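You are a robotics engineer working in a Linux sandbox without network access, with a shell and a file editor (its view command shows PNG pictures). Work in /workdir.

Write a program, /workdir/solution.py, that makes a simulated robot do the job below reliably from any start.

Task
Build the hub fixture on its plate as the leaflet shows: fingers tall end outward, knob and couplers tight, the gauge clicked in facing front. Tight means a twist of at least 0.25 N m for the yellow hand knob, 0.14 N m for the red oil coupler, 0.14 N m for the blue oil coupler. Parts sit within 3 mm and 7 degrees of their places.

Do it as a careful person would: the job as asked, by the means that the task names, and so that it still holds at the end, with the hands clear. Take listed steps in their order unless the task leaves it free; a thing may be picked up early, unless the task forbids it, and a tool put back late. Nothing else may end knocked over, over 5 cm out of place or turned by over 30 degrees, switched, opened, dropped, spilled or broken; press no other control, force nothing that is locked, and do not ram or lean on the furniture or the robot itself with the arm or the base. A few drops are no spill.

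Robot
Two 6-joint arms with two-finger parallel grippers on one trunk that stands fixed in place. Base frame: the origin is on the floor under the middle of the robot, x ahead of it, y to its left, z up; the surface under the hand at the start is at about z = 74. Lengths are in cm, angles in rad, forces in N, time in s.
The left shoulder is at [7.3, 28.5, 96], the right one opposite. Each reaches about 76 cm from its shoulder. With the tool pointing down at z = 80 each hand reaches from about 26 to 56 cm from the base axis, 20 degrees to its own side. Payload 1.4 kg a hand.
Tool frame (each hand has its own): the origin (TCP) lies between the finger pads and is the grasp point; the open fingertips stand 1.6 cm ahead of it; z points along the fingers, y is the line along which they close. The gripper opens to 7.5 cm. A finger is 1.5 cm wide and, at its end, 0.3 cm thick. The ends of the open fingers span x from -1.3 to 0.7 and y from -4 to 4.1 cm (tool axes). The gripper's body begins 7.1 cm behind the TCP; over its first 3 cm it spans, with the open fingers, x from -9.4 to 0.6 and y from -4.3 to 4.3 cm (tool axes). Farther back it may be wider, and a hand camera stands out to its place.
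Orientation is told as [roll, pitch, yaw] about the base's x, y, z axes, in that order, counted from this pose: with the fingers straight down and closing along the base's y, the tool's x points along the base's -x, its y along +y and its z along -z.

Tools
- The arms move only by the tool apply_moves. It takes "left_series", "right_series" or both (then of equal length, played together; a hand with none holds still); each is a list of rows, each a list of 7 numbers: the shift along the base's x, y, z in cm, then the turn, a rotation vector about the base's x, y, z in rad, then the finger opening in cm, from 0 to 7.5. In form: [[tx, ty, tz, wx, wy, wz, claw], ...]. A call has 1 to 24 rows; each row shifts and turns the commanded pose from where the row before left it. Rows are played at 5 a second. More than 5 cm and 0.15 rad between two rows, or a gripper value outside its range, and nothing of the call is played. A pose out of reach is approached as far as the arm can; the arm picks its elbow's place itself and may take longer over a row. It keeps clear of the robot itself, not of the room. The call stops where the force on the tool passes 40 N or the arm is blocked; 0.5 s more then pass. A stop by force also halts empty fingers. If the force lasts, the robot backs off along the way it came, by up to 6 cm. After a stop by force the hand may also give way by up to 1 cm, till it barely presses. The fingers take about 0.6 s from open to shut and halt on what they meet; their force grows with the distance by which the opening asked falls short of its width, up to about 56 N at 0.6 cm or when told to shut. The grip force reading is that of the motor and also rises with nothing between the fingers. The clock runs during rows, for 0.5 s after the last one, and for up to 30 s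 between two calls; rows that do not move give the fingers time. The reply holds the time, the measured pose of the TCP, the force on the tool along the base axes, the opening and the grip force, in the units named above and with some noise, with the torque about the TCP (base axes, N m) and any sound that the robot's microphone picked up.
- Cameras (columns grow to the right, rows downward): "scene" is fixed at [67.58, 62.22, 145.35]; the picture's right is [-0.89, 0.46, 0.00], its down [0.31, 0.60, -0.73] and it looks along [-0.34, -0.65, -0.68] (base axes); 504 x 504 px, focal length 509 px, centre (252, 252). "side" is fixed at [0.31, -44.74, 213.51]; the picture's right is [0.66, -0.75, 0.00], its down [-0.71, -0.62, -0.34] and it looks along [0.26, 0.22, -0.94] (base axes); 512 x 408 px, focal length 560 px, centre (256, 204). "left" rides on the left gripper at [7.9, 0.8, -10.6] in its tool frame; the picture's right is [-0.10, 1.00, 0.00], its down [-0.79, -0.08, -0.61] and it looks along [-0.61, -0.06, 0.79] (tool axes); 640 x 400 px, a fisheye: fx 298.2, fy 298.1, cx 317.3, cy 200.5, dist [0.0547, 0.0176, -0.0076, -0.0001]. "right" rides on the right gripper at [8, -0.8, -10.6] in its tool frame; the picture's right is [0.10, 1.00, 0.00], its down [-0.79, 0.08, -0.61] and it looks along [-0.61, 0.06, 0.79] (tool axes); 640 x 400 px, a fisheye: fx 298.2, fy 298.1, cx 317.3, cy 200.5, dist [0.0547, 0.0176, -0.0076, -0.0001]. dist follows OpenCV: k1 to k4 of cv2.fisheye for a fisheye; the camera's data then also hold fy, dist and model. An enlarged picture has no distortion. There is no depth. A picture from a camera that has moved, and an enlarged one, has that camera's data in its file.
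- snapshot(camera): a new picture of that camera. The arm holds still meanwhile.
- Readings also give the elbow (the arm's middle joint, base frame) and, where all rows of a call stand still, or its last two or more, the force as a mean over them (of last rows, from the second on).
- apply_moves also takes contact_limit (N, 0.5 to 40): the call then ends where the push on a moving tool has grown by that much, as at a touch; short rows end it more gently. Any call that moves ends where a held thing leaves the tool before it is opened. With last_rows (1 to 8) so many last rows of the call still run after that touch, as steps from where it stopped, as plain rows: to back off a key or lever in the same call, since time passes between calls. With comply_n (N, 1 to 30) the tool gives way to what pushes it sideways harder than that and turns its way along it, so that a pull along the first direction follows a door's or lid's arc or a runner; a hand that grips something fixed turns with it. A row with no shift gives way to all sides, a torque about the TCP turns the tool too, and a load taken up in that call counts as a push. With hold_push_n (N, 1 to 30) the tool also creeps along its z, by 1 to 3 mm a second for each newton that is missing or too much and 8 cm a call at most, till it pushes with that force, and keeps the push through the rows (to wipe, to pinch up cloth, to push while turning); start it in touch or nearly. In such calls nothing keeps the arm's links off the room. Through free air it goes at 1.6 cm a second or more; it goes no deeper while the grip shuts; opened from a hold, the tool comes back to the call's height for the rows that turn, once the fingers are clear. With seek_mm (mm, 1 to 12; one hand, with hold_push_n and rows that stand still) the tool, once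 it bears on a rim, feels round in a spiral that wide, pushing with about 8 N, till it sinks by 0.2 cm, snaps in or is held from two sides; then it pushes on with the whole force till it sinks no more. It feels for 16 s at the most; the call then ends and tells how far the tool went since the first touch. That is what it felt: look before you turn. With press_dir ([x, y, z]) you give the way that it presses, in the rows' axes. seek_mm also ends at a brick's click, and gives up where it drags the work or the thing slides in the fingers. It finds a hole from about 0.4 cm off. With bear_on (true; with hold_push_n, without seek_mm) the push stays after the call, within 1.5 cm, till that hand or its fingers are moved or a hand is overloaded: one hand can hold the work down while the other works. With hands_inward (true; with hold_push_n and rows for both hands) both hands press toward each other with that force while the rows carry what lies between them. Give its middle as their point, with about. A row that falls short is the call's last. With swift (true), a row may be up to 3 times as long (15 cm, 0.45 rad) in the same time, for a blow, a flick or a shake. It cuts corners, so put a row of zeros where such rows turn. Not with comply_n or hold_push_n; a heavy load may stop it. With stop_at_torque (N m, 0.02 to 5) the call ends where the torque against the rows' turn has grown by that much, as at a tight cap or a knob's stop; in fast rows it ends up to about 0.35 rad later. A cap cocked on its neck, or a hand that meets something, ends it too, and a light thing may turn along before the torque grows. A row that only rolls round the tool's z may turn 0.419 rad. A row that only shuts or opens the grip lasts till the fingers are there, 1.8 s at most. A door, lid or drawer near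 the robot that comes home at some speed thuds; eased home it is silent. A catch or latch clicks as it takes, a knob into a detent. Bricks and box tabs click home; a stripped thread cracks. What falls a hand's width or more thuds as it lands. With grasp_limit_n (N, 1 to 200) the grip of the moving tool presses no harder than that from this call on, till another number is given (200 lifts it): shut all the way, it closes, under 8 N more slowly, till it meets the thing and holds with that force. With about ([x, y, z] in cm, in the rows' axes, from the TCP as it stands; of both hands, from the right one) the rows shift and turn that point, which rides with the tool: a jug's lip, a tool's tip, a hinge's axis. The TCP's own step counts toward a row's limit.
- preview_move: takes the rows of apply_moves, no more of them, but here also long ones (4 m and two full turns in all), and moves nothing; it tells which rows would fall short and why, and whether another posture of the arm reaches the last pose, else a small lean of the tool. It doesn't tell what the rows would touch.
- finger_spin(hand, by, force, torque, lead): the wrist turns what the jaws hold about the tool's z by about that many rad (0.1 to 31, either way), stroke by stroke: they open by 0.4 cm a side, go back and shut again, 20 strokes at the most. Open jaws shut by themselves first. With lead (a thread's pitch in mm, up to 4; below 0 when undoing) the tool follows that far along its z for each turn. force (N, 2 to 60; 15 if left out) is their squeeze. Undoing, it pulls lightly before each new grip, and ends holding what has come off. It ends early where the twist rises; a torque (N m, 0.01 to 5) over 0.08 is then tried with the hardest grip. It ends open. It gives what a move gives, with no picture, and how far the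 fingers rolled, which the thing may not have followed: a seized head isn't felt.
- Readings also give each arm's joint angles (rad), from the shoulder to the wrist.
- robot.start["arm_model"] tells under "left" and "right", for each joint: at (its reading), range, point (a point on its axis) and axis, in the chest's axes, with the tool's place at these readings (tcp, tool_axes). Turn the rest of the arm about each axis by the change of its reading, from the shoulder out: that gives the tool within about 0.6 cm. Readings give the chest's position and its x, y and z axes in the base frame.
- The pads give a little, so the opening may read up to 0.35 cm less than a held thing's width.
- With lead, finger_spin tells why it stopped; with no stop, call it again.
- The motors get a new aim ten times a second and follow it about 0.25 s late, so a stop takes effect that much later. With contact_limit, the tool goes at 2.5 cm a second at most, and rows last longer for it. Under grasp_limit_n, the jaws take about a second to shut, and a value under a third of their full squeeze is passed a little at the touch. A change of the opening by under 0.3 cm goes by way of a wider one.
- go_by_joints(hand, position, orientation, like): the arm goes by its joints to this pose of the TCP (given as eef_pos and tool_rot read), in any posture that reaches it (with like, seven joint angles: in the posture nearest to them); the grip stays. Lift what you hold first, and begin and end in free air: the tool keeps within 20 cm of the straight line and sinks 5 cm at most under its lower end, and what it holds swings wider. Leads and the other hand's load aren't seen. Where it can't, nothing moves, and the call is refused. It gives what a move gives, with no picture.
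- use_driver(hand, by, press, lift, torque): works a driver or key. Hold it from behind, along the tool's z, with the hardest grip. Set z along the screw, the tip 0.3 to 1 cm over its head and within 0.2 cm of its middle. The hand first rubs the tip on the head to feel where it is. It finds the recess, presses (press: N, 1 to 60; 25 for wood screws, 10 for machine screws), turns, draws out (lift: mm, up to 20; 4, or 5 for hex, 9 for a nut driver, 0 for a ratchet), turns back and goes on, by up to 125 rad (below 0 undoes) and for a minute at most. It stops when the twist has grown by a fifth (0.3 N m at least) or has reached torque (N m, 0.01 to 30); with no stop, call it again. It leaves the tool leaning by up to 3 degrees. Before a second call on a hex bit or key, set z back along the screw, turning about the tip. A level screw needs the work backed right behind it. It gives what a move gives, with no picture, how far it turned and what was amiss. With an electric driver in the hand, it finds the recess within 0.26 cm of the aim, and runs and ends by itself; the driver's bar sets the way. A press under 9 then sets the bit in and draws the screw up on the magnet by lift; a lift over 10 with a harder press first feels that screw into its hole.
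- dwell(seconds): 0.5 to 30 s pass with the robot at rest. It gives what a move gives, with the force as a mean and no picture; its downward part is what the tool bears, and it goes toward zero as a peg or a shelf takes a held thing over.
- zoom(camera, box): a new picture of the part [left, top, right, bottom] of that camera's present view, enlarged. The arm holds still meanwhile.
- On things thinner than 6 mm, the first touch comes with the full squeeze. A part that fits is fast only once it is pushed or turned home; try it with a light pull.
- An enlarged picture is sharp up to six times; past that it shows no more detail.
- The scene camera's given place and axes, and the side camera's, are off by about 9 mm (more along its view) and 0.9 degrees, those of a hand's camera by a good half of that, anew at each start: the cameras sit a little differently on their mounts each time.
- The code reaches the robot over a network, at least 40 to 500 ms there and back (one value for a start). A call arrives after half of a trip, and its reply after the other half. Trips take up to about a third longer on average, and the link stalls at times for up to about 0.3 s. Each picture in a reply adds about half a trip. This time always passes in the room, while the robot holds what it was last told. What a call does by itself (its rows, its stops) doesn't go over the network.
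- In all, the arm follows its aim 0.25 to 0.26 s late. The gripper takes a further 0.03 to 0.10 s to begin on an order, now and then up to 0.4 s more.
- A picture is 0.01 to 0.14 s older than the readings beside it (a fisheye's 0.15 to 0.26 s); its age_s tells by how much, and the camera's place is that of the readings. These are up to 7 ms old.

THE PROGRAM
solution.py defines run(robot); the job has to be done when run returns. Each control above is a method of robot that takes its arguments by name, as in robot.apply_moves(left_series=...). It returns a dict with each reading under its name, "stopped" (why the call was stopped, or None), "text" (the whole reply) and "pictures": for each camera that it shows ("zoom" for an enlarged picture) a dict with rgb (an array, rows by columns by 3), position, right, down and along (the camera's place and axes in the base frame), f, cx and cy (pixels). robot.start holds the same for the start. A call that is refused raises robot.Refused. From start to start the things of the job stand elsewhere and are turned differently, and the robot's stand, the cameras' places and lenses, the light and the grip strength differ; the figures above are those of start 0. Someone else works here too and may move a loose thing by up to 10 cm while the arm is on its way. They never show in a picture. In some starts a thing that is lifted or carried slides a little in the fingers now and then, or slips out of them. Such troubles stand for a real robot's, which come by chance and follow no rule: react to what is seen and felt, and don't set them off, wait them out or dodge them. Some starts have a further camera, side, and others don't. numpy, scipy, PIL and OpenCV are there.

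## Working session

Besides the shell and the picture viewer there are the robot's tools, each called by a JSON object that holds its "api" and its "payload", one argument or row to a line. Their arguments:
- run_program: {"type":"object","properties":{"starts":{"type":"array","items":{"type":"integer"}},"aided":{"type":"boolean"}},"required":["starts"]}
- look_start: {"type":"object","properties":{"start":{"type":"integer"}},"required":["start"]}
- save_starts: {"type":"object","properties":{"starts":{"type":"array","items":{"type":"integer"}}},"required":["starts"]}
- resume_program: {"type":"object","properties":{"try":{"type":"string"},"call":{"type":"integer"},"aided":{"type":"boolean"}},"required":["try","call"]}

Start 0 reads:
t: 0.0
left_eef_pos: [27.4, 1.36, 100.82]
left_tool_rot: [-0.007, -0.014, -0.005]
left_ft_force: [-0.1, -0.8, 0.9]
left_wrist_torque: [-0.03, -0.02, 0.0]
left_finger_gap: 7.51
left_finger_force: 0.2
left_joint angles: [0.841, 0.452, 0.0, 1.154, 1.522, 1.576, 0.834]
left_elbow: [15.01, 19.86, 119.87]
right_eef_pos: [31.81, -23.39, 100.71]
right_tool_rot: [0.01, -0.005, 0.0]
right_ft_force: [0.1, 0.0, -0.2]
right_wrist_torque: [-0.02, 0.01, -0.02]
right_finger_gap: 7.53
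right_finger_force: 0.1
right_joint angles: [0.211, 0.138, 0.0, 1.567, 1.428, 1.562, 0.209]
right_elbow: [11.58, -28.78, 122.3]
chest position: [0.01, -0.0, 96.0]
chest axes: [[1.0, 0.0, 0.0], [0.0, 1.0, 0.0], [0.0, 0.0, 1.0]]
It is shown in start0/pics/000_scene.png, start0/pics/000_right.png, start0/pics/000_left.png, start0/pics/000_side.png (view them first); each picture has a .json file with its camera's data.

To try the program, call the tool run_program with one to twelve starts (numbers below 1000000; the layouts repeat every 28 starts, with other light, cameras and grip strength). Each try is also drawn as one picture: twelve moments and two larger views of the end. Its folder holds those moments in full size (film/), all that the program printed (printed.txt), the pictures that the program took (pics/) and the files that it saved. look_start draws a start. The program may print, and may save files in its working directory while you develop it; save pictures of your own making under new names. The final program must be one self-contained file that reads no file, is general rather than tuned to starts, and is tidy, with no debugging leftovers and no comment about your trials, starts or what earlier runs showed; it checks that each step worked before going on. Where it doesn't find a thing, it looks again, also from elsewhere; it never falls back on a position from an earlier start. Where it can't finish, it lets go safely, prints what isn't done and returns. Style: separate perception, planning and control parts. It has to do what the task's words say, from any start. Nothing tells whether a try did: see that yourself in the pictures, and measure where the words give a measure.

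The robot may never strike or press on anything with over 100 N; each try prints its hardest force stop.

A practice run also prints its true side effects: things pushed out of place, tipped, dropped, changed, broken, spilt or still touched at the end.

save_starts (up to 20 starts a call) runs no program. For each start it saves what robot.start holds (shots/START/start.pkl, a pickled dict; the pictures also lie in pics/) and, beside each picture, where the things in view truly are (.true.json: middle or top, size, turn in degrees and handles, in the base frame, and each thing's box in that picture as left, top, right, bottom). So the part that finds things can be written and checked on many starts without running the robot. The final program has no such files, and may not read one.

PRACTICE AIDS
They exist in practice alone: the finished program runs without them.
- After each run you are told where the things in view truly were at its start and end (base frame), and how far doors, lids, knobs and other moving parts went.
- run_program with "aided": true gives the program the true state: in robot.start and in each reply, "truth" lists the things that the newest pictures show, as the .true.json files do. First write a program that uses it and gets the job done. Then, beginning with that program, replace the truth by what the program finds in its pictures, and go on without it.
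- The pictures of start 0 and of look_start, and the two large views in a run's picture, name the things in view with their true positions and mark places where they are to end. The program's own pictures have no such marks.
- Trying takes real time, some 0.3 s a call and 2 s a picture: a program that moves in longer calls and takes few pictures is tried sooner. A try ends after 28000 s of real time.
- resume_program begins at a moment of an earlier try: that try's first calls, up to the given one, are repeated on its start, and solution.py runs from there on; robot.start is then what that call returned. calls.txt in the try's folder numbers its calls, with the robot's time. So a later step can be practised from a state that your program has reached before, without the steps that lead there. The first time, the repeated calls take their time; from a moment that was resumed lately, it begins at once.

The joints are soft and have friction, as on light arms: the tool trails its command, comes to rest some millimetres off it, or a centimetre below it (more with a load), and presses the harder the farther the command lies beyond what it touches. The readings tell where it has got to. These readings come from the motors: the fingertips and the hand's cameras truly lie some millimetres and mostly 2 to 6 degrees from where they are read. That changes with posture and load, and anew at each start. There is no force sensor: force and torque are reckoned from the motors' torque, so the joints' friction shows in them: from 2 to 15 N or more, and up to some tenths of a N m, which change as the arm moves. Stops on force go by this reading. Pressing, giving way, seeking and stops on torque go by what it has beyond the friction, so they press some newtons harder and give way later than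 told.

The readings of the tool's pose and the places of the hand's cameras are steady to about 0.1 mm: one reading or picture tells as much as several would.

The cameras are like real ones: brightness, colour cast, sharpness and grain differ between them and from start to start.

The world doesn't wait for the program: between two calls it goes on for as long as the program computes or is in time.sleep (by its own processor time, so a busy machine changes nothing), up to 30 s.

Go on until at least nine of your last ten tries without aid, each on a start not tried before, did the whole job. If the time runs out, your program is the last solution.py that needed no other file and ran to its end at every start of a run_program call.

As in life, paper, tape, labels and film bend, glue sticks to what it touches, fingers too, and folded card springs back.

```bash
cd /workdir; ls -laR . | head -50; nproc; free -g; python3 -c "import numpy, scipy, cv2, PIL; print(numpy.__version__, scipy.__version__, cv2.__version__, PIL.__version__)"; python3 --version; pip list 2>/dev/null
```

```text
.:
total 16
drwxr-xr-x  4 agent agent 4096 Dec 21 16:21 .
drwxr-xr-x 22 root  root  4096 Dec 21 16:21 ..
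drwxr-xr-x  2 agent agent 4096 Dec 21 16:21 pics
drwxr-xr-x  3 agent agent 4096 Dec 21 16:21 start0

./pics:
total 8
drwxr-xr-x 2 agent agent 4096 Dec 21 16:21 .
drwxr-xr-x 4 agent agent 4096 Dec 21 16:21 ..

./start0:
total 12
drwxr-xr-x 3 agent agent 4096 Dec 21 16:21 .
drwxr-xr-x 4 agent agent 4096 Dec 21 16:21 ..
drwxr-xr-x 2 agent agent 4096 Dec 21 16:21 pics

./start0/pics:
total 1340
drwxr-xr-x 2 agent agent   4096 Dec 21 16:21 .
drwxr-xr-x 3 agent agent   4096 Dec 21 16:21 ..
-rw-r--r-- 1 agent agent    271 Jan  1  1970 000_left.json
-rw-r--r-- 1 agent agent 341697 Jan  1  1970 000_left.png
-rw-r--r-- 1 agent agent    272 Jan  1  1970 000_right.json
-rw-r--r-- 1 agent agent 324449 Jan  1  1970 000_right.png
-rw-r--r-- 1 agent agent    195 Jan  1  1970 000_scene.json
-rw-r--r-- 1 agent agent 355487 Jan  1  1970 000_scene.png
-rw-r--r-- 1 agent agent    196 Jan  1  1970 000_side.json
-rw-r--r-- 1 agent agent 318982 Jan  1  1970 000_side.png
2
               total        used        free      shared  buff/cache   available
Mem:               3           0           3           0           0           3
Swap:              0           0           0
2.3.5 1.16.1 4.12.0 12.3.0
Python 3.13.15
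```

View /workdir/start0/pics/000_scene.png

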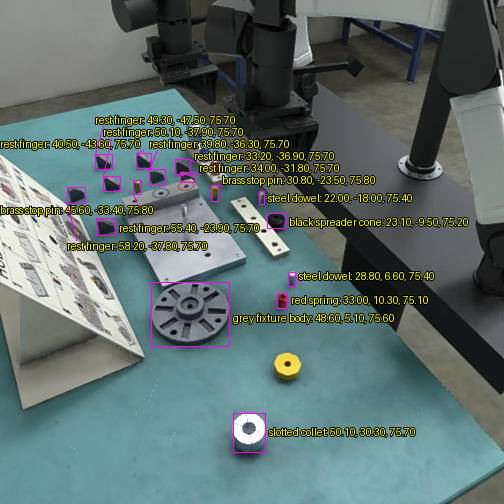

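View /workdir/start0/pics/000_right.png

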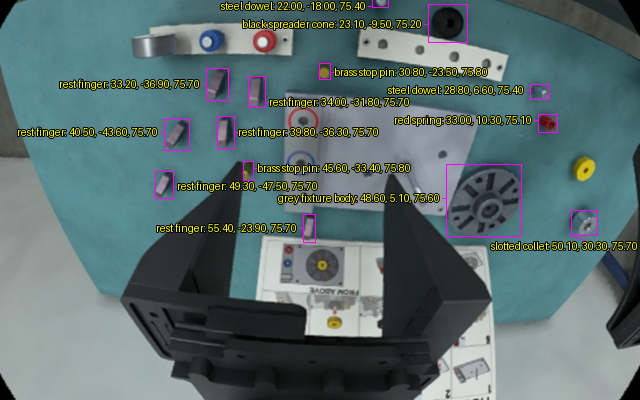

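View /workdir/start0/pics/000_left.png

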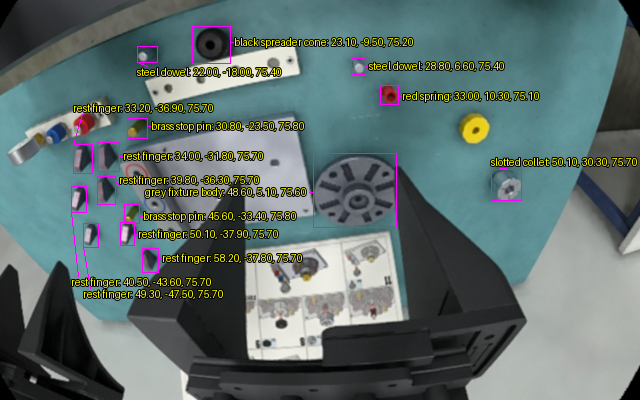

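View /workdir/start0/pics/000_side.png

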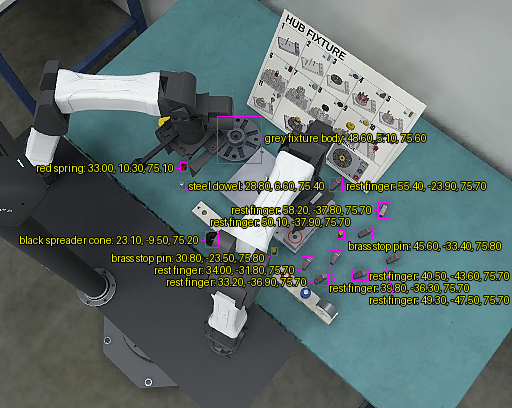

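{"api": "save_starts", "payload": {
  "starts": [0,1,2,3,4,5,6,7,8,9,10,11,12,13,14,15,16,17,18,19]
}}

```text
shots/0: start.pkl, pics/000_scene.true.json, pics/000_right.true.json, pics/000_left.true.json, pics/000_side.true.json
shots/1: start.pkl, pics/000_scene.true.json, pics/000_right.true.json, pics/000_left.true.json, pics/000_side.true.json
shots/2: start.pkl, pics/000_scene.true.json, pics/000_right.true.json, pics/000_left.true.json, pics/000_side.true.json
shots/3: start.pkl, pics/000_scene.true.json, pics/000_right.true.json, pics/000_left.true.json, pics/000_side.true.json
shots/4: start.pkl, pics/000_scene.true.json, pics/000_right.true.json, pics/000_left.true.json, pics/000_side.true.json
shots/5: start.pkl, pics/000_scene.true.json, pics/000_right.true.json, pics/000_left.true.json, pics/000_side.true.json
shots/6: start.pkl, pics/000_scene.true.json, pics/000_right.true.json, pics/000_left.true.json, pics/000_side.true.json
shots/7: start.pkl, pics/000_scene.true.json, pics/000_right.true.json, pics/000_left.true.json, pics/000_side.true.json
shots/8: start.pkl, pics/000_scene.true.json, pics/000_right.true.json, pics/000_left.true.json, pics/000_side.true.json
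shots/9: start.pkl, pics/000_scene.true.json, pics/000_right.true.json, pics/000_left.true.json, pics/000_side.true.json
shots/10: start.pkl, pics/000_scene.true.json, pics/000_right.true.json, pics/000_left.true.json, pics/000_side.true.json
shots/11: start.pkl, pics/000_scene.true.json, pics/000_right.true.json, pics/000_left.true.json, pics/000_side.true.json
shots/12: start.pkl, pics/000_scene.true.json, pics/000_right.true.json, pics/000_left.true.json, pics/000_side.true.json
shots/13: start.pkl, pics/000_scene.true.json, pics/000_right.true.json, pics/000_left.true.json, pics/000_side.true.json
shots/14: start.pkl, pics/000_scene.true.json, pics/000_right.true.json, pics/000_left.true.json, pics/000_side.true.json
shots/15: start.pkl, pics/000_scene.true.json, pics/000_right.true.json, pics/000_left.true.json, pics/000_side.true.json
shots/16: start.pkl, pics/000_scene.true.json, pics/000_right.true.json, pics/000_left.true.json, pics/000_side.true.json
shots/17: start.pkl, pics/000_scene.true.json, pics/000_right.true.json, pics/000_left.true.json, pics/000_side.true.json
shots/18: start.pkl, pics/000_scene.true.json, pics/000_right.true.json, pics/000_left.true.json, pics/000_side.true.json
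shots/19: start.pkl, pics/000_scene.true.json, pics/000_right.true.json, pics/000_left.true.json, pics/000_side.true.json
```

```bash
cd /workdir; cat start0/pics/*.json; ls -R shots | head -40
```

```text
{"position": [19.3, 2.2, 111.16], "right": [0.1022, 0.9948, -0.004], "down": [0.7787, -0.0775, 0.6227], "along": [0.6191, -0.0668, -0.7825], "f": 298.2, "cx": 317.3, "cy": 200.5, "fy": 298.1, "dist": [0.0547, 0.0176, -0.0076, -0.0001], "model": "fisheye", "age_s": 0.196}{"position": [23.7, -24.25, 111.36], "right": [-0.0987, 0.9951, 0.0109], "down": [0.7836, 0.071, 0.6171], "along": [0.6133, 0.0693, -0.7868], "f": 298.2, "cx": 317.3, "cy": 200.5, "fy": 298.1, "dist": [0.0547, 0.0176, -0.0076, -0.0001], "model": "fisheye", "age_s": 0.246}{"position": [67.58, 62.22, 145.35], "right": [-0.8892, 0.4575, 0.0], "down": [0.3112, 0.6048, -0.733], "along": [-0.3354, -0.6518, -0.6802], "f": 508.8, "cx": 252.0, "cy": 252.0, "age_s": 0.055}{"position": [0.31, -44.74, 213.51], "right": [0.6588, -0.7523, 0.0], "down": [-0.7071, -0.6193, -0.3413], "along": [0.2568, 0.2249, -0.9399], "f": 560.5, "cx": 256.0, "cy": 204.0, "age_s": 0.108}shots:
0
1
10
11
12
13
14
15
16
17
18
19
2
3
4
5
6
7
8
9

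shots/0:
pics
start.pkl

shots/0/pics:
000_left.json
000_left.png
000_left.true.json
000_right.json
000_right.png
000_right.true.json
000_scene.json
000_scene.png
000_scene.true.json
000_side.json
000_side.png
000_side.true.json
```

```bash
cd /workdir; python3 -c "
import pickle,json
s=pickle.load(open('shots/0/start.pkl','rb'))
for k,v in s.items():
    if k=='pictures':
        for c,p in v.items(): print(c,{a:(b if a!='rgb' else b.shape) for a,b in p.items()})
    else: print(k,v)
"; cat shots/0/pics/000_scene.true.json; echo; cat shots/0/pics/000_side.true.json
```

```text
stopped None
text t: 0.0
left_eef_pos: [27.4, 1.36, 100.82]
left_tool_rot: [-0.007, -0.014, -0.005]
left_ft_force: [-0.1, -0.8, 0.9]
left_wrist_torque: [-0.03, -0.02, 0.0]
left_finger_gap: 7.51
left_finger_force: 0.2
left_joint angles: [0.841, 0.452, 0.0, 1.154, 1.522, 1.576, 0.834]
left_elbow: [15.01, 19.86, 119.87]
right_eef_pos: [31.81, -23.39, 100.71]
right_tool_rot: [0.01, -0.005, 0.0]
right_ft_force: [0.1, 0.0, -0.2]
right_wrist_torque: [-0.02, 0.01, -0.02]
right_finger_gap: 7.53
right_finger_force: 0.1
right_joint angles: [0.211, 0.138, 0.0, 1.567, 1.428, 1.562, 0.209]
right_elbow: [11.58, -28.78, 122.3]
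chest position: [0.01, -0.0, 96.0]
chest axes: [[1.0, 0.0, 0.0], [0.0, 1.0, 0.0], [0.0, 0.0, 1.0]]
t 0.0
left_eef_pos [27.4, 1.36, 100.82]
left_tool_rot [-0.007, -0.014, -0.005]
left_ft_force [-0.1, -0.8, 0.9]
left_wrist_torque [-0.03, -0.02, 0.0]
left_finger_gap 7.51
left_finger_force 0.2
left_joint angles [0.841, 0.452, 0.0, 1.154, 1.522, 1.576, 0.834]
left_elbow [15.01, 19.86, 119.87]
right_eef_pos [31.81, -23.39, 100.71]
right_tool_rot [0.01, -0.005, 0.0]
right_ft_force [0.1, 0.0, -0.2]
right_wrist_torque [-0.02, 0.01, -0.02]
right_finger_gap 7.53
right_finger_force 0.1
right_joint angles [0.211, 0.138, 0.0, 1.567, 1.428, 1.562, 0.209]
right_elbow [11.58, -28.78, 122.3]
chest position [0.01, -0.0, 96.0]
chest axes [[1.0, 0.0, 0.0], [0.0, 1.0, 0.0], [0.0, 0.0, 1.0]]
scene {'position': array([ 67.58,  62.22, 145.35]), 'right': array([-0.8892,  0.4575,  0.    ]), 'down': array([ 0.3112,  0.6048, -0.733 ]), 'along': array([-0.3354, -0.6518, -0.6802]), 'f': 508.8, 'cx': 252.0, 'cy': 252.0, 'age_s': 0.055, 'rgb': (504, 504, 3)}
right {'position': array([ 23.7 , -24.25, 111.36]), 'right': array([-0.0987,  0.9951,  0.0109]), 'down': array([0.7836, 0.071 , 0.6171]), 'along': array([ 0.6133,  0.0693, -0.7868]), 'f': 298.2, 'cx': 317.3, 'cy': 200.5, 'fy': 298.1, 'dist': array([ 0.0547,  0.0176, -0.0076, -0.0001]), 'model': 'fisheye', 'age_s': 0.246, 'rgb': (400, 640, 3)}
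left {'position': array([ 19.3 ,   2.2 , 111.16]), 'right': array([ 0.1022,  0.9948, -0.004 ]), 'down': array([ 0.7787, -0.0775,  0.6227]), 'along': array([ 0.6191, -0.0668, -0.7825]), 'f': 298.2, 'cx': 317.3, 'cy': 200.5, 'fy': 298.1, 'dist': array([ 0.0547,  0.0176, -0.0076, -0.0001]), 'model': 'fisheye', 'age_s': 0.196, 'rgb': (400, 640, 3)}
side {'position': array([  0.31, -44.74, 213.51]), 'right': array([ 0.6588, -0.7523,  0.    ]), 'down': array([-0.7071, -0.6193, -0.3413]), 'along': array([ 0.2568,  0.2249, -0.9399]), 'f': 560.5, 'cx': 256.0, 'cy': 204.0, 'age_s': 0.108, 'rgb': (408, 512, 3)}
arm_model {'left': {'at': [0.84055, 0.45274, 0.0, 1.15296, 1.52228, 1.57638, 0.83497], 'range': [[-2.58309, 3.01942], [-1.53589, 2.05949], [0.0, 0.0], [0.03491, 3.05433], [-1.53589, 1.53589], [0.03491, 3.10669], [-2.05949, 2.05949]], 'point': [[6.0, 30.0, -4.09], [7.33, 28.51, 0.0], [7.33, 28.51, 0.0], [15.03, 19.91, 23.74], [31.51, 1.51, 28.88], [34.21, -1.51, 21.54], [31.62, 1.41, 17.96]], 'axis': [[0.0, 0.0, -1.0], [0.7451, 0.667, 0.0], [0.0, 0.0, 0.0], [0.7451, 0.667, 0.0], [0.7451, 0.667, 0.0], [0.6669, -0.745, 0.0137], [-0.0133, 0.0065, 0.9999]], 'slides': [False, False, False, False, False, False, False], 'tcp': [27.4, 1.35, 4.8], 'tool_axes': [[-0.9999, 0.0056, -0.0133], [0.0057, 1.0, -0.0064], [0.0133, -0.0065, -0.9999]]}, 'right': {'at': [0.21049, 0.13858, 0.0, 1.56818, 1.42698, 1.5619, 0.21014], 'range': [[-2.58309, 3.01942], [-1.53589, 2.05949], [0.0, 0.0], [0.03491, 3.05433], [-1.53589, 1.53589], [0.03491, 3.10669], [-2.05949, 2.05949]], 'point': [[6.0, -30.0, -4.09], [7.96, -29.58, 0.0], [7.96, -29.58, 0.0], [11.52, -28.82, 26.15], [36.06, -23.58, 28.77], [39.98, -22.74, 21.4], [36.13, -23.53, 17.84]], 'axis': [[0.0, 0.0, 1.0], [-0.2089, 0.9779, 0.0], [0.0, 0.0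, 0.0], [-0.2089, 0.9779, 0.0], [-0.2089, 0.9779, 0.0], [-0.9779, -0.2089, -0.0078], [0.0058, 0.0104, -0.9999]], 'slides': [False, False, False, False, False, False, False], 'tcp': [31.81, -23.4, 4.72], 'tool_axes': [[-1.0, -0.0003, -0.0058], [-0.0003, 0.9999, 0.0104], [0.0058, 0.0104, -0.9999]]}}
{"time_s": 0.0, "things": [{"name": "steel dowel", "centre": [28.8, 6.6, 75.4], "size": [1.2, 1.2, 2.8], "yaw": -17.0, "tilt": 0, "foot_top_z": [74.0, 76.8], "box": [288, 272, 295, 286]}, {"name": "brass stop pin", "centre": [45.6, -33.4, 75.8], "size": [1.4, 1.4, 3.7], "yaw": -6.0, "tilt": 0, "foot_top_z": [74.0, 77.6], "box": [133, 180, 141, 194]}, {"name": "steel dowel", "centre": [22.0, -18.0, 75.4], "size": [1.2, 1.2, 2.8], "yaw": -93.0, "tilt": 0, "foot_top_z": [74.0, 76.8], "box": [259, 191, 264, 204]}, {"name": "brass stop pin", "centre": [30.8, -23.5, 75.8], "size": [1.4, 1.4, 3.7], "yaw": 180.0, "tilt": 0, "foot_top_z": [74.0, 77.6], "box": [211, 185, 218, 201]}, {"name": "grey fixture body", "centre": [48.6, 5.1, 75.6], "size": [13.6, 13.6, 3.2], "yaw": -166.0, "tilt": 0, "foot_top_z": [74.0, 77.2], "box": [151, 282, 229, 346]}, {"name": "rest finger", "centre": [34.0, -31.8, 75.7], "size": [3.1, 1.2, 3.4], "yaw": 1.0, "tilt": 0, "foot_top_z": [74.0, 77.4], "box": [180, 172, 195, 182]}, {"name": "rest finger", "centre": [33.2, -36.9, 75.7], "size": [3.1, 1.2, 3.4], "yaw": -18.0, "tilt": 0, "foot_top_z": [74.0, 77.4], "box": [175, 159, 190, 174]}, {"name": "rest finger", "centre": [39.8, -36.3, 75.7], "size": [3.1, 1.2, 3.4], "yaw": 3.0, "tilt": 0, "foot_top_z": [74.0, 77.4], "box": [149, 169, 165, 184]}, {"name": "rest finger", "centre": [40.5, -43.6, 75.7], "size": [3.1, 1.2, 3.4], "yaw": -32.0, "tilt": 0, "foot_top_z": [74.0, 77.4], "box": [136, 153, 151, 168]}, {"name":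 "rest finger", "centre": [55.4, -23.9, 75.7], "size": [3.1, 1.2, 3.4], "yaw": -10.0, "tilt": 0, "foot_top_z": [74.0, 77.4], "box": [96, 218, 115, 235]}, {"name": "rest finger", "centre": [50.1, -37.9, 75.7], "size": [3.1, 1.2, 3.4], "yaw": -26.0, "tilt": 0, "foot_top_z": [74.0, 77.4], "box": [103, 176, 120, 191]}, {"name": "rest finger", "centre": [58.2, -37.8, 75.7], "size": [3.1, 1.2, 3.4], "yaw": 16.0, "tilt": 0, "foot_top_z": [74.0, 77.4], "box": [67, 187, 85, 203]}, {"name": "rest finger", "centre": [49.3, -47.5, 75.7], "size": [3.1, 1.2, 3.4], "yaw": -27.0, "tilt": 0, "foot_top_z": [74.0, 77.4], "box": [95, 154, 112, 169]}, {"name": "red spring", "centre": [33.0, 10.3, 75.1], "size": [1.7, 1.7, 2.2], "yaw": 8.0, "tilt": 0, "foot_top_z": [74.0, 76.2], "box": [277, 293, 287, 308]}, {"name": "slotted collet", "centre": [50.1, 30.3, 75.7], "size": [4.6, 4.6, 3.4], "yaw": 132.0, "tilt": 0, "foot_top_z": [74.0, 77.4], "box": [233, 413, 265, 452]}, {"name": "black spreader cone", "centre": [23.1, -9.5, 75.2], "size": [3.8, 3.8, 2.4], "yaw": -97.0, "tilt": 0, "foot_top_z": [74.0, 76.4], "box": [267, 213, 285, 228]}]}
{"time_s": 0.0, "things": [{"name": "steel dowel", "centre": [28.8, 6.6, 75.4], "size": [1.2, 1.2, 2.8], "yaw": -17.0, "tilt": 0, "foot_top_z": [74.0, 76.8], "box": [179, 181, 185, 189]}, {"name": "brass stop pin", "centre": [45.6, -33.4, 75.8], "size": [1.4, 1.4, 3.7], "yaw": -6.0, "tilt": 0, "foot_top_z": [74.0, 77.6], "box": [337, 230, 344, 238]}, {"name": "steel dowel", "centre": [22.0, -18.0, 75.4], "size": [1.2, 1.2, 2.8], "yaw": -93.0, "tilt": 0, "foot_top_z": [74.0, 76.8]}, {"name": "brass stop pin", "centre": [30.8, -23.5, 75.8], "size": [1.4, 1.4, 3.7], "yaw": 180.0, "tilt": 0, "foot_top_z": [74.0, 77.6], "box": [271, 247, 277, 255]}, {"name": "grey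 fixture body", "centre": [48.6, 5.1, 75.6], "size": [13.6, 13.6, 3.2], "yaw": -166.0, "tilt": 0, "foot_top_z": [74.0, 77.2], "box": [217, 116, 261, 163]}, {"name": "rest finger", "centre": [34.0, -31.8, 75.7], "size": [3.1, 1.2, 3.4], "yaw": 1.0, "tilt": 0, "foot_top_z": [74.0, 77.4], "box": [301, 256, 313, 271]}, {"name": "rest finger", "centre": [33.2, -36.9, 75.7], "size": [3.1, 1.2, 3.4], "yaw": -18.0, "tilt": 0, "foot_top_z": [74.0, 77.4], "box": [313, 273, 328, 285]}, {"name": "rest finger", "centre": [39.8, -36.3, 75.7], "size": [3.1, 1.2, 3.4], "yaw": 3.0, "tilt": 0, "foot_top_z": [74.0, 77.4], "box": [329, 250, 341, 265]}, {"name": "rest finger", "centre": [40.5, -43.6, 75.7], "size": [3.1, 1.2, 3.4], "yaw": -32.0, "tilt": 0, "foot_top_z": [74.0, 77.4], "box": [352, 269, 368, 280]}, {"name": "rest finger", "centre": [55.4, -23.9, 75.7], "size": [3.1, 1.2, 3.4], "yaw": -10.0, "tilt": 0, "foot_top_z": [74.0, 77.4], "box": [329, 177, 342, 191]}, {"name": "rest finger", "centre": [50.1, -37.9, 75.7], "size": [3.1, 1.2, 3.4], "yaw": -26.0, "tilt": 0, "foot_top_z": [74.0, 77.4], "box": [357, 227, 372, 239]}, {"name": "rest finger", "centre": [58.2, -37.8, 75.7], "size": [3.1, 1.2, 3.4], "yaw": 16.0, "tilt": 0, "foot_top_z": [74.0, 77.4], "box": [378, 202, 389, 218]}, {"name": "rest finger", "centre": [49.3, -47.5, 75.7], "size": [3.1, 1.2, 3.4], "yaw": -27.0, "tilt": 0, "foot_top_z": [74.0, 77.4], "box": [385, 253, 401, 265]}, {"name": "red spring", "centre": [33.0, 10.3, 75.1], "size": [1.7, 1.7, 2.2], "yaw": 8.0, "tilt": 0, "foot_top_z": [74.0, 76.2], "box": [180, 162, 187, 171]}, {"name": "slotted collet", "centre": [50.1, 30.3, 75.7], "size": [4.6, 4.6, 3.4], "yaw": 132.0, "tilt": 0, "foot_top_z": [74.0, 77.4]}, {"name": "black spreader cone", "centre": [23.1, -9.5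, 75.2], "size": [3.8, 3.8, 2.4], "yaw": -97.0, "tilt": 0, "foot_top_z": [74.0, 76.4], "box": [205, 231, 218, 247]}]}
```

{"api": "save_starts", "payload": {
  "starts": [20,21,22,23,24,25,26,27]
}}

```text
shots/20: start.pkl, pics/000_scene.true.json, pics/000_right.true.json, pics/000_left.true.json, pics/000_side.true.json
shots/21: start.pkl, pics/000_scene.true.json, pics/000_right.true.json, pics/000_left.true.json, pics/000_side.true.json
shots/22: start.pkl, pics/000_scene.true.json, pics/000_right.true.json, pics/000_left.true.json, pics/000_side.true.json
shots/23: start.pkl, pics/000_scene.true.json, pics/000_right.true.json, pics/000_left.true.json, pics/000_side.true.json
shots/24: start.pkl, pics/000_scene.true.json, pics/000_right.true.json, pics/000_left.true.json, pics/000_side.true.json
shots/25: start.pkl, pics/000_scene.true.json, pics/000_right.true.json, pics/000_left.true.json, pics/000_side.true.json
shots/26: start.pkl, pics/000_scene.true.json, pics/000_right.true.json, pics/000_left.true.json, pics/000_side.true.json
shots/27: start.pkl, pics/000_scene.true.json, pics/000_right.true.json, pics/000_left.true.json, pics/000_side.true.json
```

```bash
cd /workdir; mkdir -p w; cat > w/mont.py <<'E'
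import pickle,numpy as np,cv2,sys
for cam,n,cols in (('scene',0,4),):
  for part in range(3):
    ims=[]
    for i in range(part*12,min(28,part*12+12)):
        s=pickle.load(open(f'shots/{i}/start.pkl','rb'))
        im=s['pictures'][cam]['rgb'].copy()
        cv2.putText(im,f"{i} {'side' in s['pictures']}",(5,25),0,0.9,(255,0,0),2)
        ims.append(cv2.resize(im,(504,504)))
    while len(ims)%cols: ims.append(np.zeros_like(ims[0]))
    M=np.vstack([np.hstack(ims[k:k+cols]) for k in range(0,len(ims),cols)])
    cv2.imwrite(f'w/m_{cam}{part}.png',M[...,::-1])
E
python3 w/mont.py
cat > solution.py <<'E'
import numpy as np
from PIL import Image
def run(robot):
    r=robot.zoom(camera='side',box=[240,0,440,200])
    print(r['text'])
    print({k:v for k,v in r['pictures']['zoom'].items() if k!='rgb'}, r['pictures']['zoom']['rgb'].shape)
    # look at the leaflet with the right camera
    r=robot.apply_moves(left_series=[[0,3,0,0,0,0,7.5]]*8,right_series=[[0.5,1.2,0.5,0,-0.08,0,7.5]]*8)
    print(r['text'])
    print(list(r['pictures']))
    r=robot.snapshot(camera='right')
    r=robot.zoom(camera='right',box=[200,100,440,300])
    print(r['text'])
    print({k:v for k,v in r['pictures']['zoom'].items() if k!='rgb'}, r['pictures']['zoom']['rgb'].shape)
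    r=robot.zoom(camera='side',box=[270,10,370,110])
    r=robot.zoom(camera='side',box=[330,50,430,150])
    r=robot.zoom(camera='side',box=[245,60,345,160])
    r=robot.zoom(camera='side',box=[300,100,400,200])
E
```

```text
(no output)
```

{"api": "run_program", "payload": {
  "starts": [0],
  "aided": true
}}

```text
start 0: the program ran to its end; ended at 3 s after 8 calls; force stops 0; side effects: none; picture: runs/003_start0/film.png
truly, at the start (base frame, cm): steel dowel middle [28.8, 6.6, 75.4], turned -17.0 degrees; brass stop pin middle [45.6, -33.4, 75.8], turned -6.0 degrees; steel dowel middle [22.0, -18.0, 75.4], turned -93.0 degrees; brass stop pin middle [30.8, -23.5, 75.8], turned 180.0 degrees; grey fixture body middle [48.6, 5.1, 75.6], turned -166.0 degrees; rest finger middle [34.0, -31.8, 75.7], turned 1.0 degrees; rest finger middle [33.2, -36.9, 75.7], turned -18.0 degrees; rest finger middle [39.8, -36.3, 75.7], turned 3.0 degrees; rest finger middle [40.5, -43.6, 75.7], turned -32.0 degrees; rest finger middle [55.4, -23.9, 75.7], turned -10.0 degrees; rest finger middle [50.1, -37.9, 75.7], turned -26.0 degrees; rest finger middle [58.2, -37.8, 75.7], turned 16.0 degrees; rest finger middle [49.3, -47.5, 75.7], turned -27.0 degrees; red spring middle [33.0, 10.3, 75.1], turned 8.0 degrees; slotted collet middle [50.1, 30.3, 75.7], turned 132.0 degrees; black spreader cone middle [23.1, -9.5, 75.2], turned -97.0 degrees
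truly, at the end (base frame, cm): steel dowel middle [28.8, 6.6, 75.4], turned -17.0 degrees; brass stop pin middle [45.6, -33.4, 75.8], turned -6.0 degrees; steel dowel middle [22.0, -18.0, 75.4], turned -93.0 degrees; brass stop pin middle [30.8, -23.5, 75.8], turned 180.0 degrees; grey fixture body middle [48.6, 5.1, 75.6], turned -166.0 degrees; rest finger middle [34.0, -31.8, 75.7], turned 1.0 degrees; rest finger middle [33.2, -36.9, 75.7], turned -18.0 degrees; rest finger middle [39.8, -36.3, 75.7], turned 3.0 degrees; rest finger middle [40.5, -43.6, 75.7], turned -32.0 degrees; rest finger middle [55.4, -23.9, 75.7], turned -10.0 degrees; rest finger middle [50.1, -37.9, 75.7], turned -26.0 degrees; rest finger middle [58.2, -37.8, 75.7], turned 16.0 degrees; rest finger middle [49.3, -47.5, 75.7], turned -27.0 degrees; red spring middle [33.0, 10.3, 75.1], turned 8.0 degrees; slotted collet middle [50.1, 30.3, 75.7], turned 132.0 degrees; black spreader cone middle [23.1, -9.5, 75.2], turned -97.0 degrees
2.04 times; it has an f, cx and cy of its own
{'position': array([  0.31, -44.74, 213.51]), 'right': array([ 0.6588, -0.7523,  0.    ]), 'down': array([-0.7071, -0.6193, -0.3413]), 'along': array([ 0.2568,  0.2249, -0.9399]), 'f': 1143.4, 'cx': 84.6, 'cy': 416.2, 'age_s': 0.055} (408, 512, 3)
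t: 2.3
left_eef_pos: [27.67, 25.33, 100.67]
left_tool_rot: [0.004, -0.011, -0.002]
left_ft_force: [1.9, -1.1, 1.1]
left_wrist_torque: [0.03, 0.02, 0.04]
left_finger_gap: 7.51
left_finger_force: 0.2
left_joint angles: [0.182, -0.033, 0.0, 1.749, 1.415, 1.576, 0.18]
left_elbow: [7.07, 29.72, 122.4]
right_eef_pos: [35.88, -13.79, 104.5]
right_tool_rot: [0.009, -0.63, 0.005]
right_ft_force: [2.4, 0.9, 2.5]
right_wrist_torque: [-0.02, 0.04, -0.02]
right_finger_gap: 7.53
right_finger_force: 0.0
right_joint angles: [0.595, -0.08, 0.0, 1.71, 0.962, 1.897, 0.496]
right_elbow: [5.94, -30.23, 122.3]
left joints allow a turn about the tool's z of: [2.443, -1.92]
right joints allow a turn about the tool's z of: [1.571, -2.618]
chest position: [0.01, -0.0, 96.0]
chest axes: [[1.0, 0.0, 0.0], [0.0, 1.0, 0.0001], [0.0, -0.0001, 1.0]]
[]
2.46 times; it has an f, cx and cy of its own
{'position': array([ 23.11, -14.7 , 108.46]), 'right': array([-0.0894,  0.9948, -0.0485]), 'down': array([0.2746, 0.0715, 0.9588]), 'along': array([ 0.9574,  0.0724, -0.2796]), 'f': 734.6, 'cx': 312.0, 'cy': 321.3, 'age_s': 0.231} (640, 640, 3)
```

View /workdir/w/m_scene0.png

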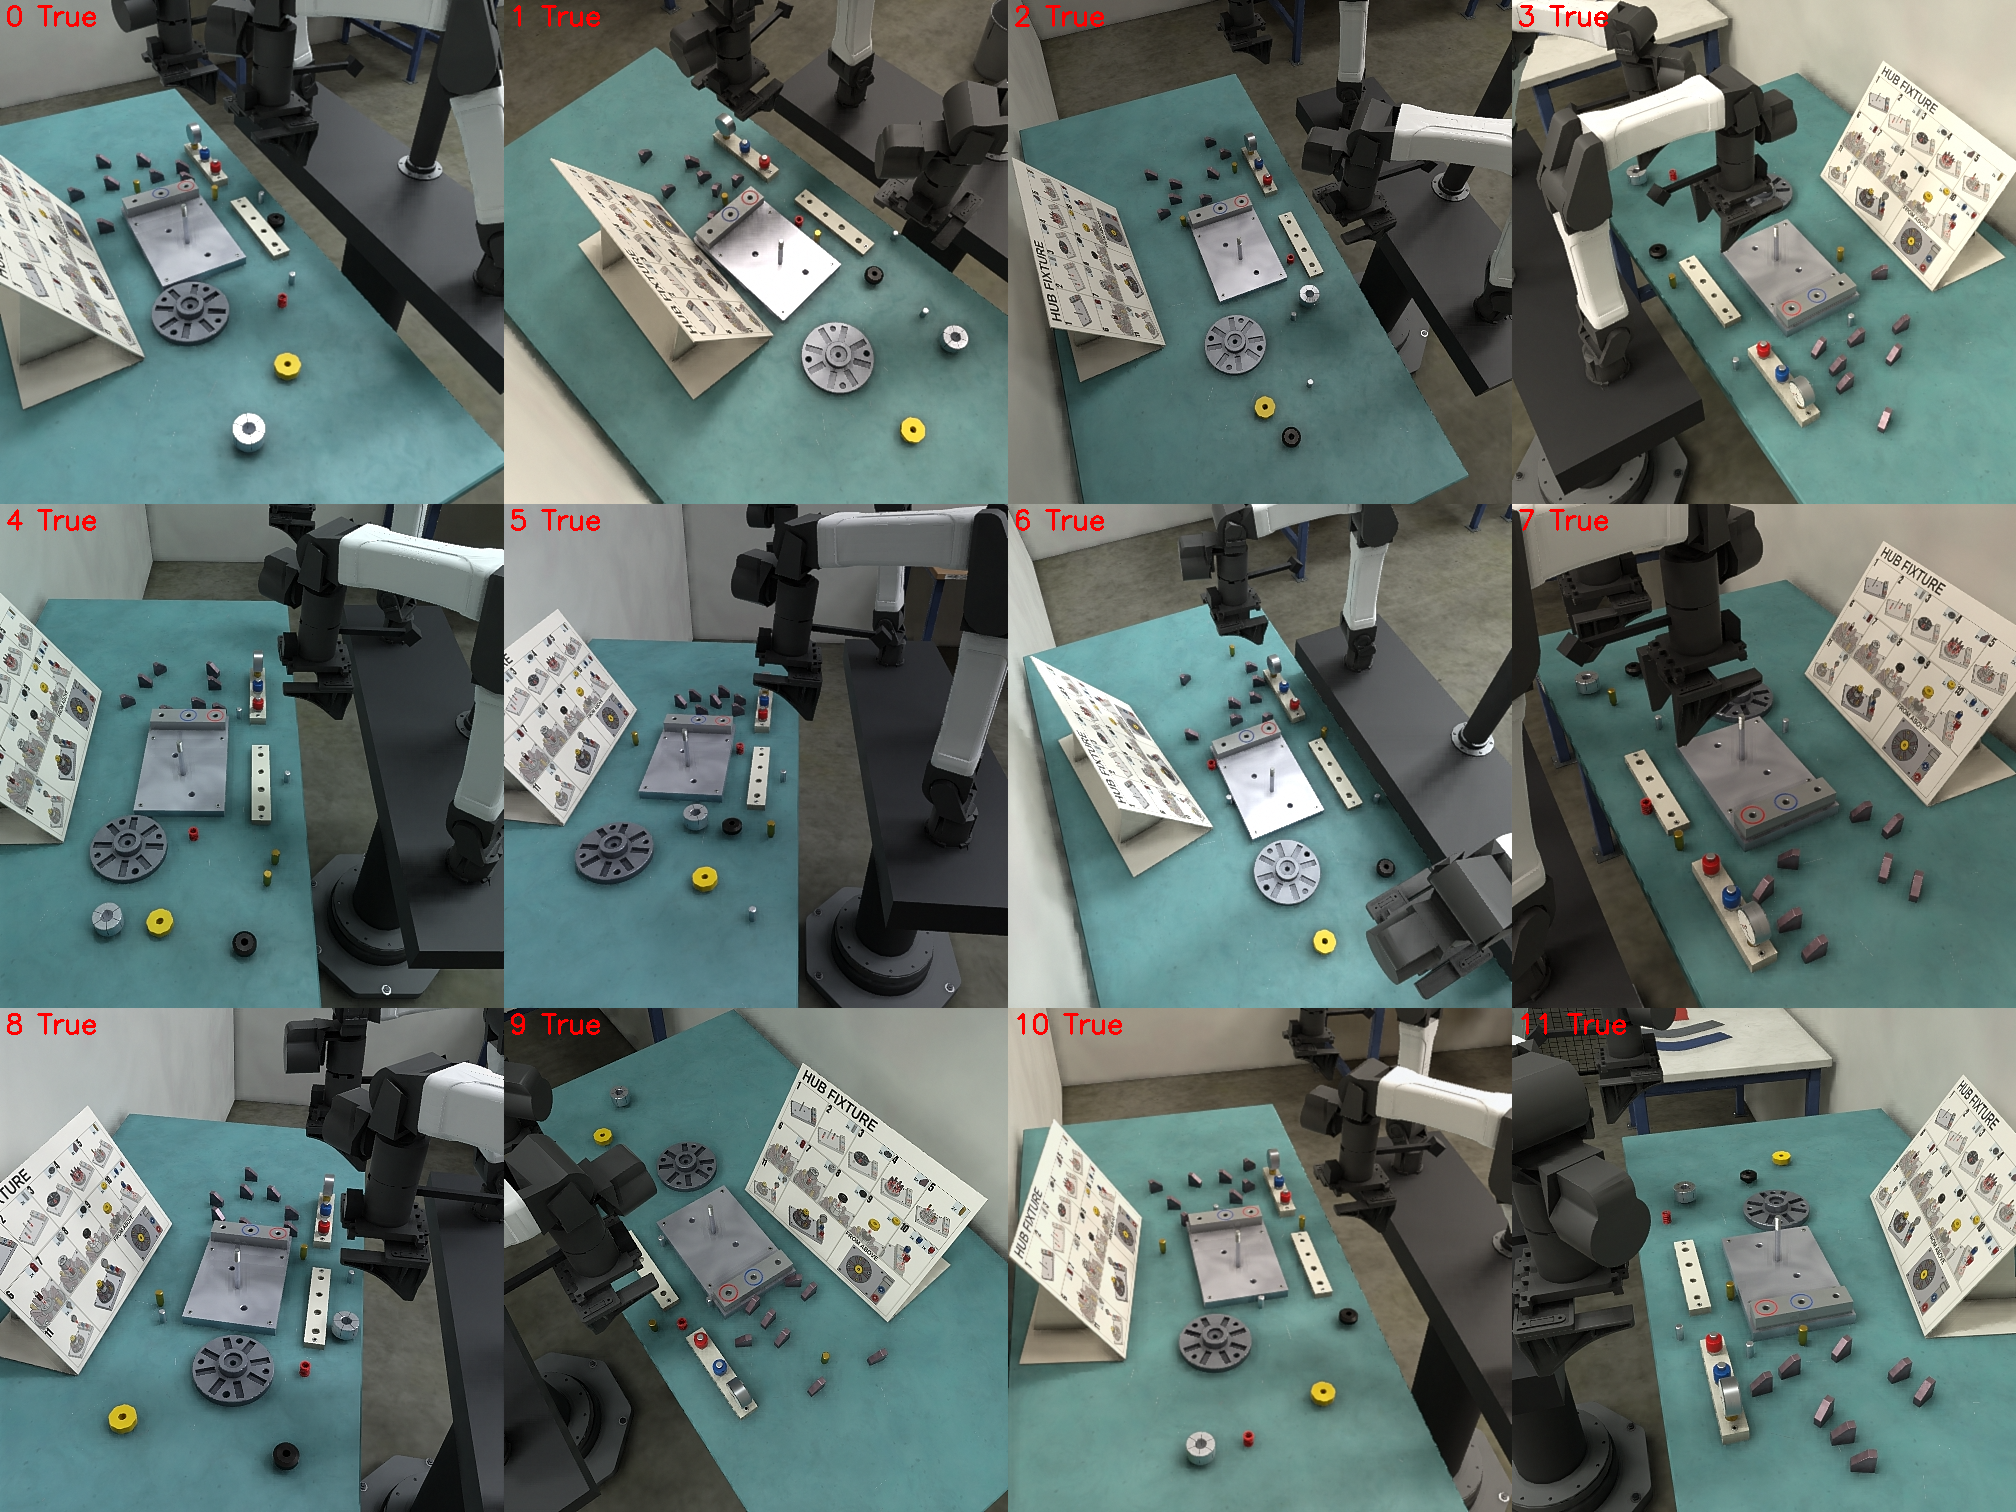

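```bash
cd /workdir; ls -R runs/003_start0; cat runs/003_start0/calls.txt; cat runs/003_start0/printed.txt | head -20
```

```text
runs/003_start0:
calls.txt
film
film.png
pics
printed.txt
solution.py

runs/003_start0/film:
00_0s.png
01_0s.png
02_0s.png
03_0s.png
04_0s.png
05_0s.png
06_3s.png
07_3s.png
08_3s.png
09_3s.png
10_3s.png
11_3s.png

runs/003_start0/pics:
000_left.json
000_left.png
000_right.json
000_right.png
000_scene.json
000_scene.png
000_side.json
000_side.png
001_zoom.json
001_zoom.png
003_right.json
003_right.png
004_zoom.json
004_zoom.png
005_zoom.json
005_zoom.png
006_zoom.json
006_zoom.png
007_zoom.json
007_zoom.png
008_zoom.json
008_zoom.png
1 0.1 s zoom
2 2.3 s apply_moves
3 2.4 s snapshot
4 2.5 s zoom
5 2.6 s zoom
6 2.7 s zoom
7 2.8 s zoom
8 2.9 s zoom
2.04 times; it has an f, cx and cy of its own
{'position': array([  0.31, -44.74, 213.51]), 'right': array([ 0.6588, -0.7523,  0.    ]), 'down': array([-0.7071, -0.6193, -0.3413]), 'along': array([ 0.2568,  0.2249, -0.9399]), 'f': 1143.4, 'cx': 84.6, 'cy': 416.2, 'age_s': 0.055} (408, 512, 3)
t: 2.3
left_eef_pos: [27.67, 25.33, 100.67]
left_tool_rot: [0.004, -0.011, -0.002]
left_ft_force: [1.9, -1.1, 1.1]
left_wrist_torque: [0.03, 0.02, 0.04]
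left_finger_gap: 7.51
left_finger_force: 0.2
left_joint angles: [0.182, -0.033, 0.0, 1.749, 1.415, 1.576, 0.18]
left_elbow: [7.07, 29.72, 122.4]
right_eef_pos: [35.88, -13.79, 104.5]
right_tool_rot: [0.009, -0.63, 0.005]
right_ft_force: [2.4, 0.9, 2.5]
right_wrist_torque: [-0.02, 0.04, -0.02]
right_finger_gap: 7.53
right_finger_force: 0.0
right_joint angles: [0.595, -0.08, 0.0, 1.71, 0.962, 1.897, 0.496]
right_elbow: [5.94, -30.23, 122.3]
left joints allow a turn about the tool's z of: [2.443, -1.92]
```

View /workdir/runs/003_start0/film.png

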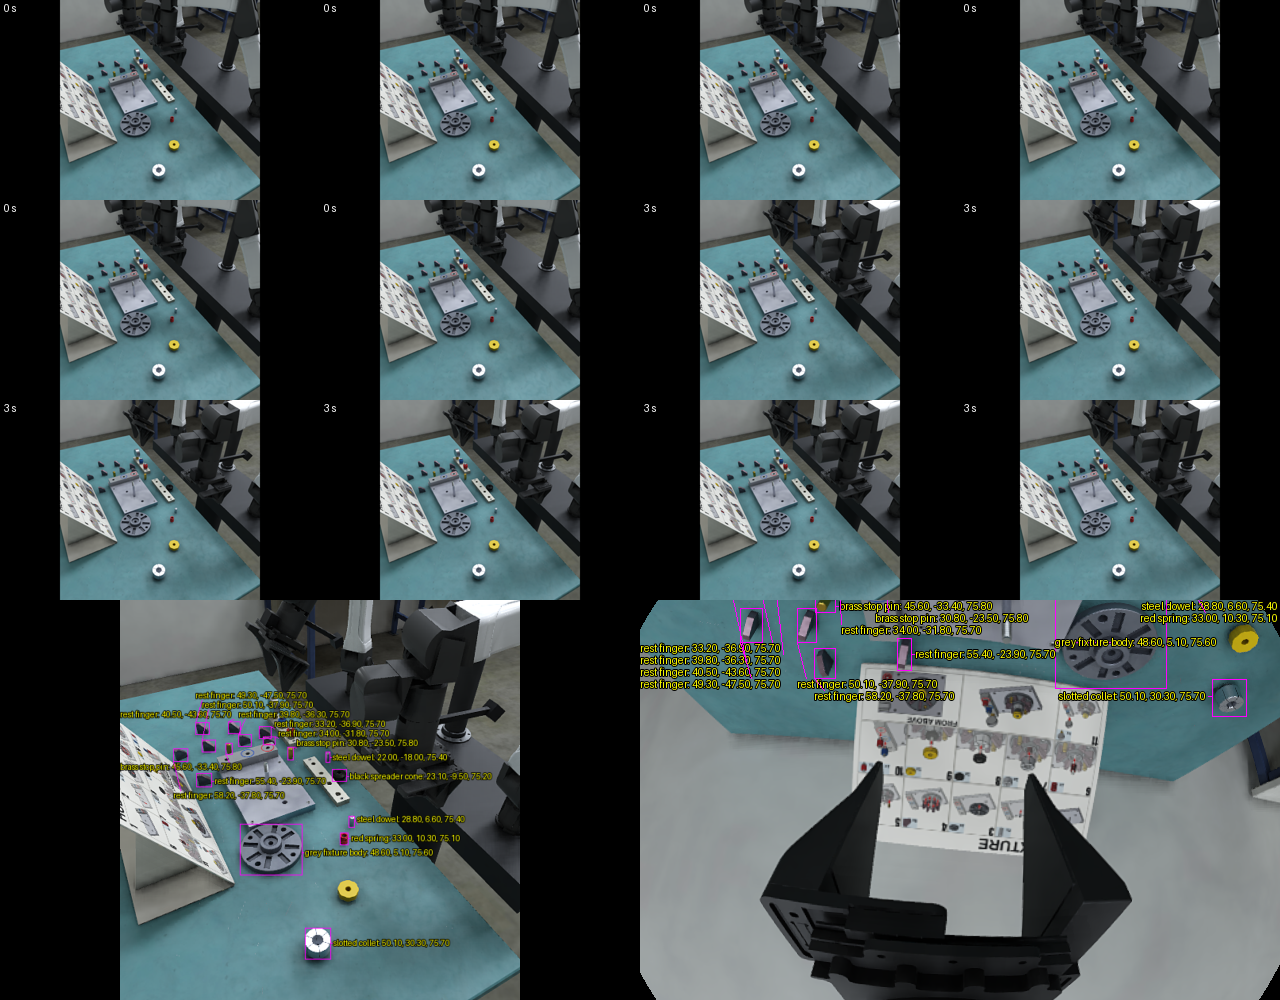

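```bash
cd /workdir; python3 -c "
import cv2,numpy as np
a=cv2.imread('runs/003_start0/pics/004_zoom.png')[::-1,::-1]
cv2.imwrite('w/a.png',cv2.resize(a,None,fx=2,fy=2,interpolation=cv2.INTER_CUBIC))
ims=[cv2.imread(f'runs/003_start0/pics/00{i}_zoom.png') for i in (5,6,7,8)]
cv2.imwrite('w/b.png',np.vstack([np.hstack(ims[:2]),np.hstack(ims[2:])]))
"
```

```text
(no output)
```

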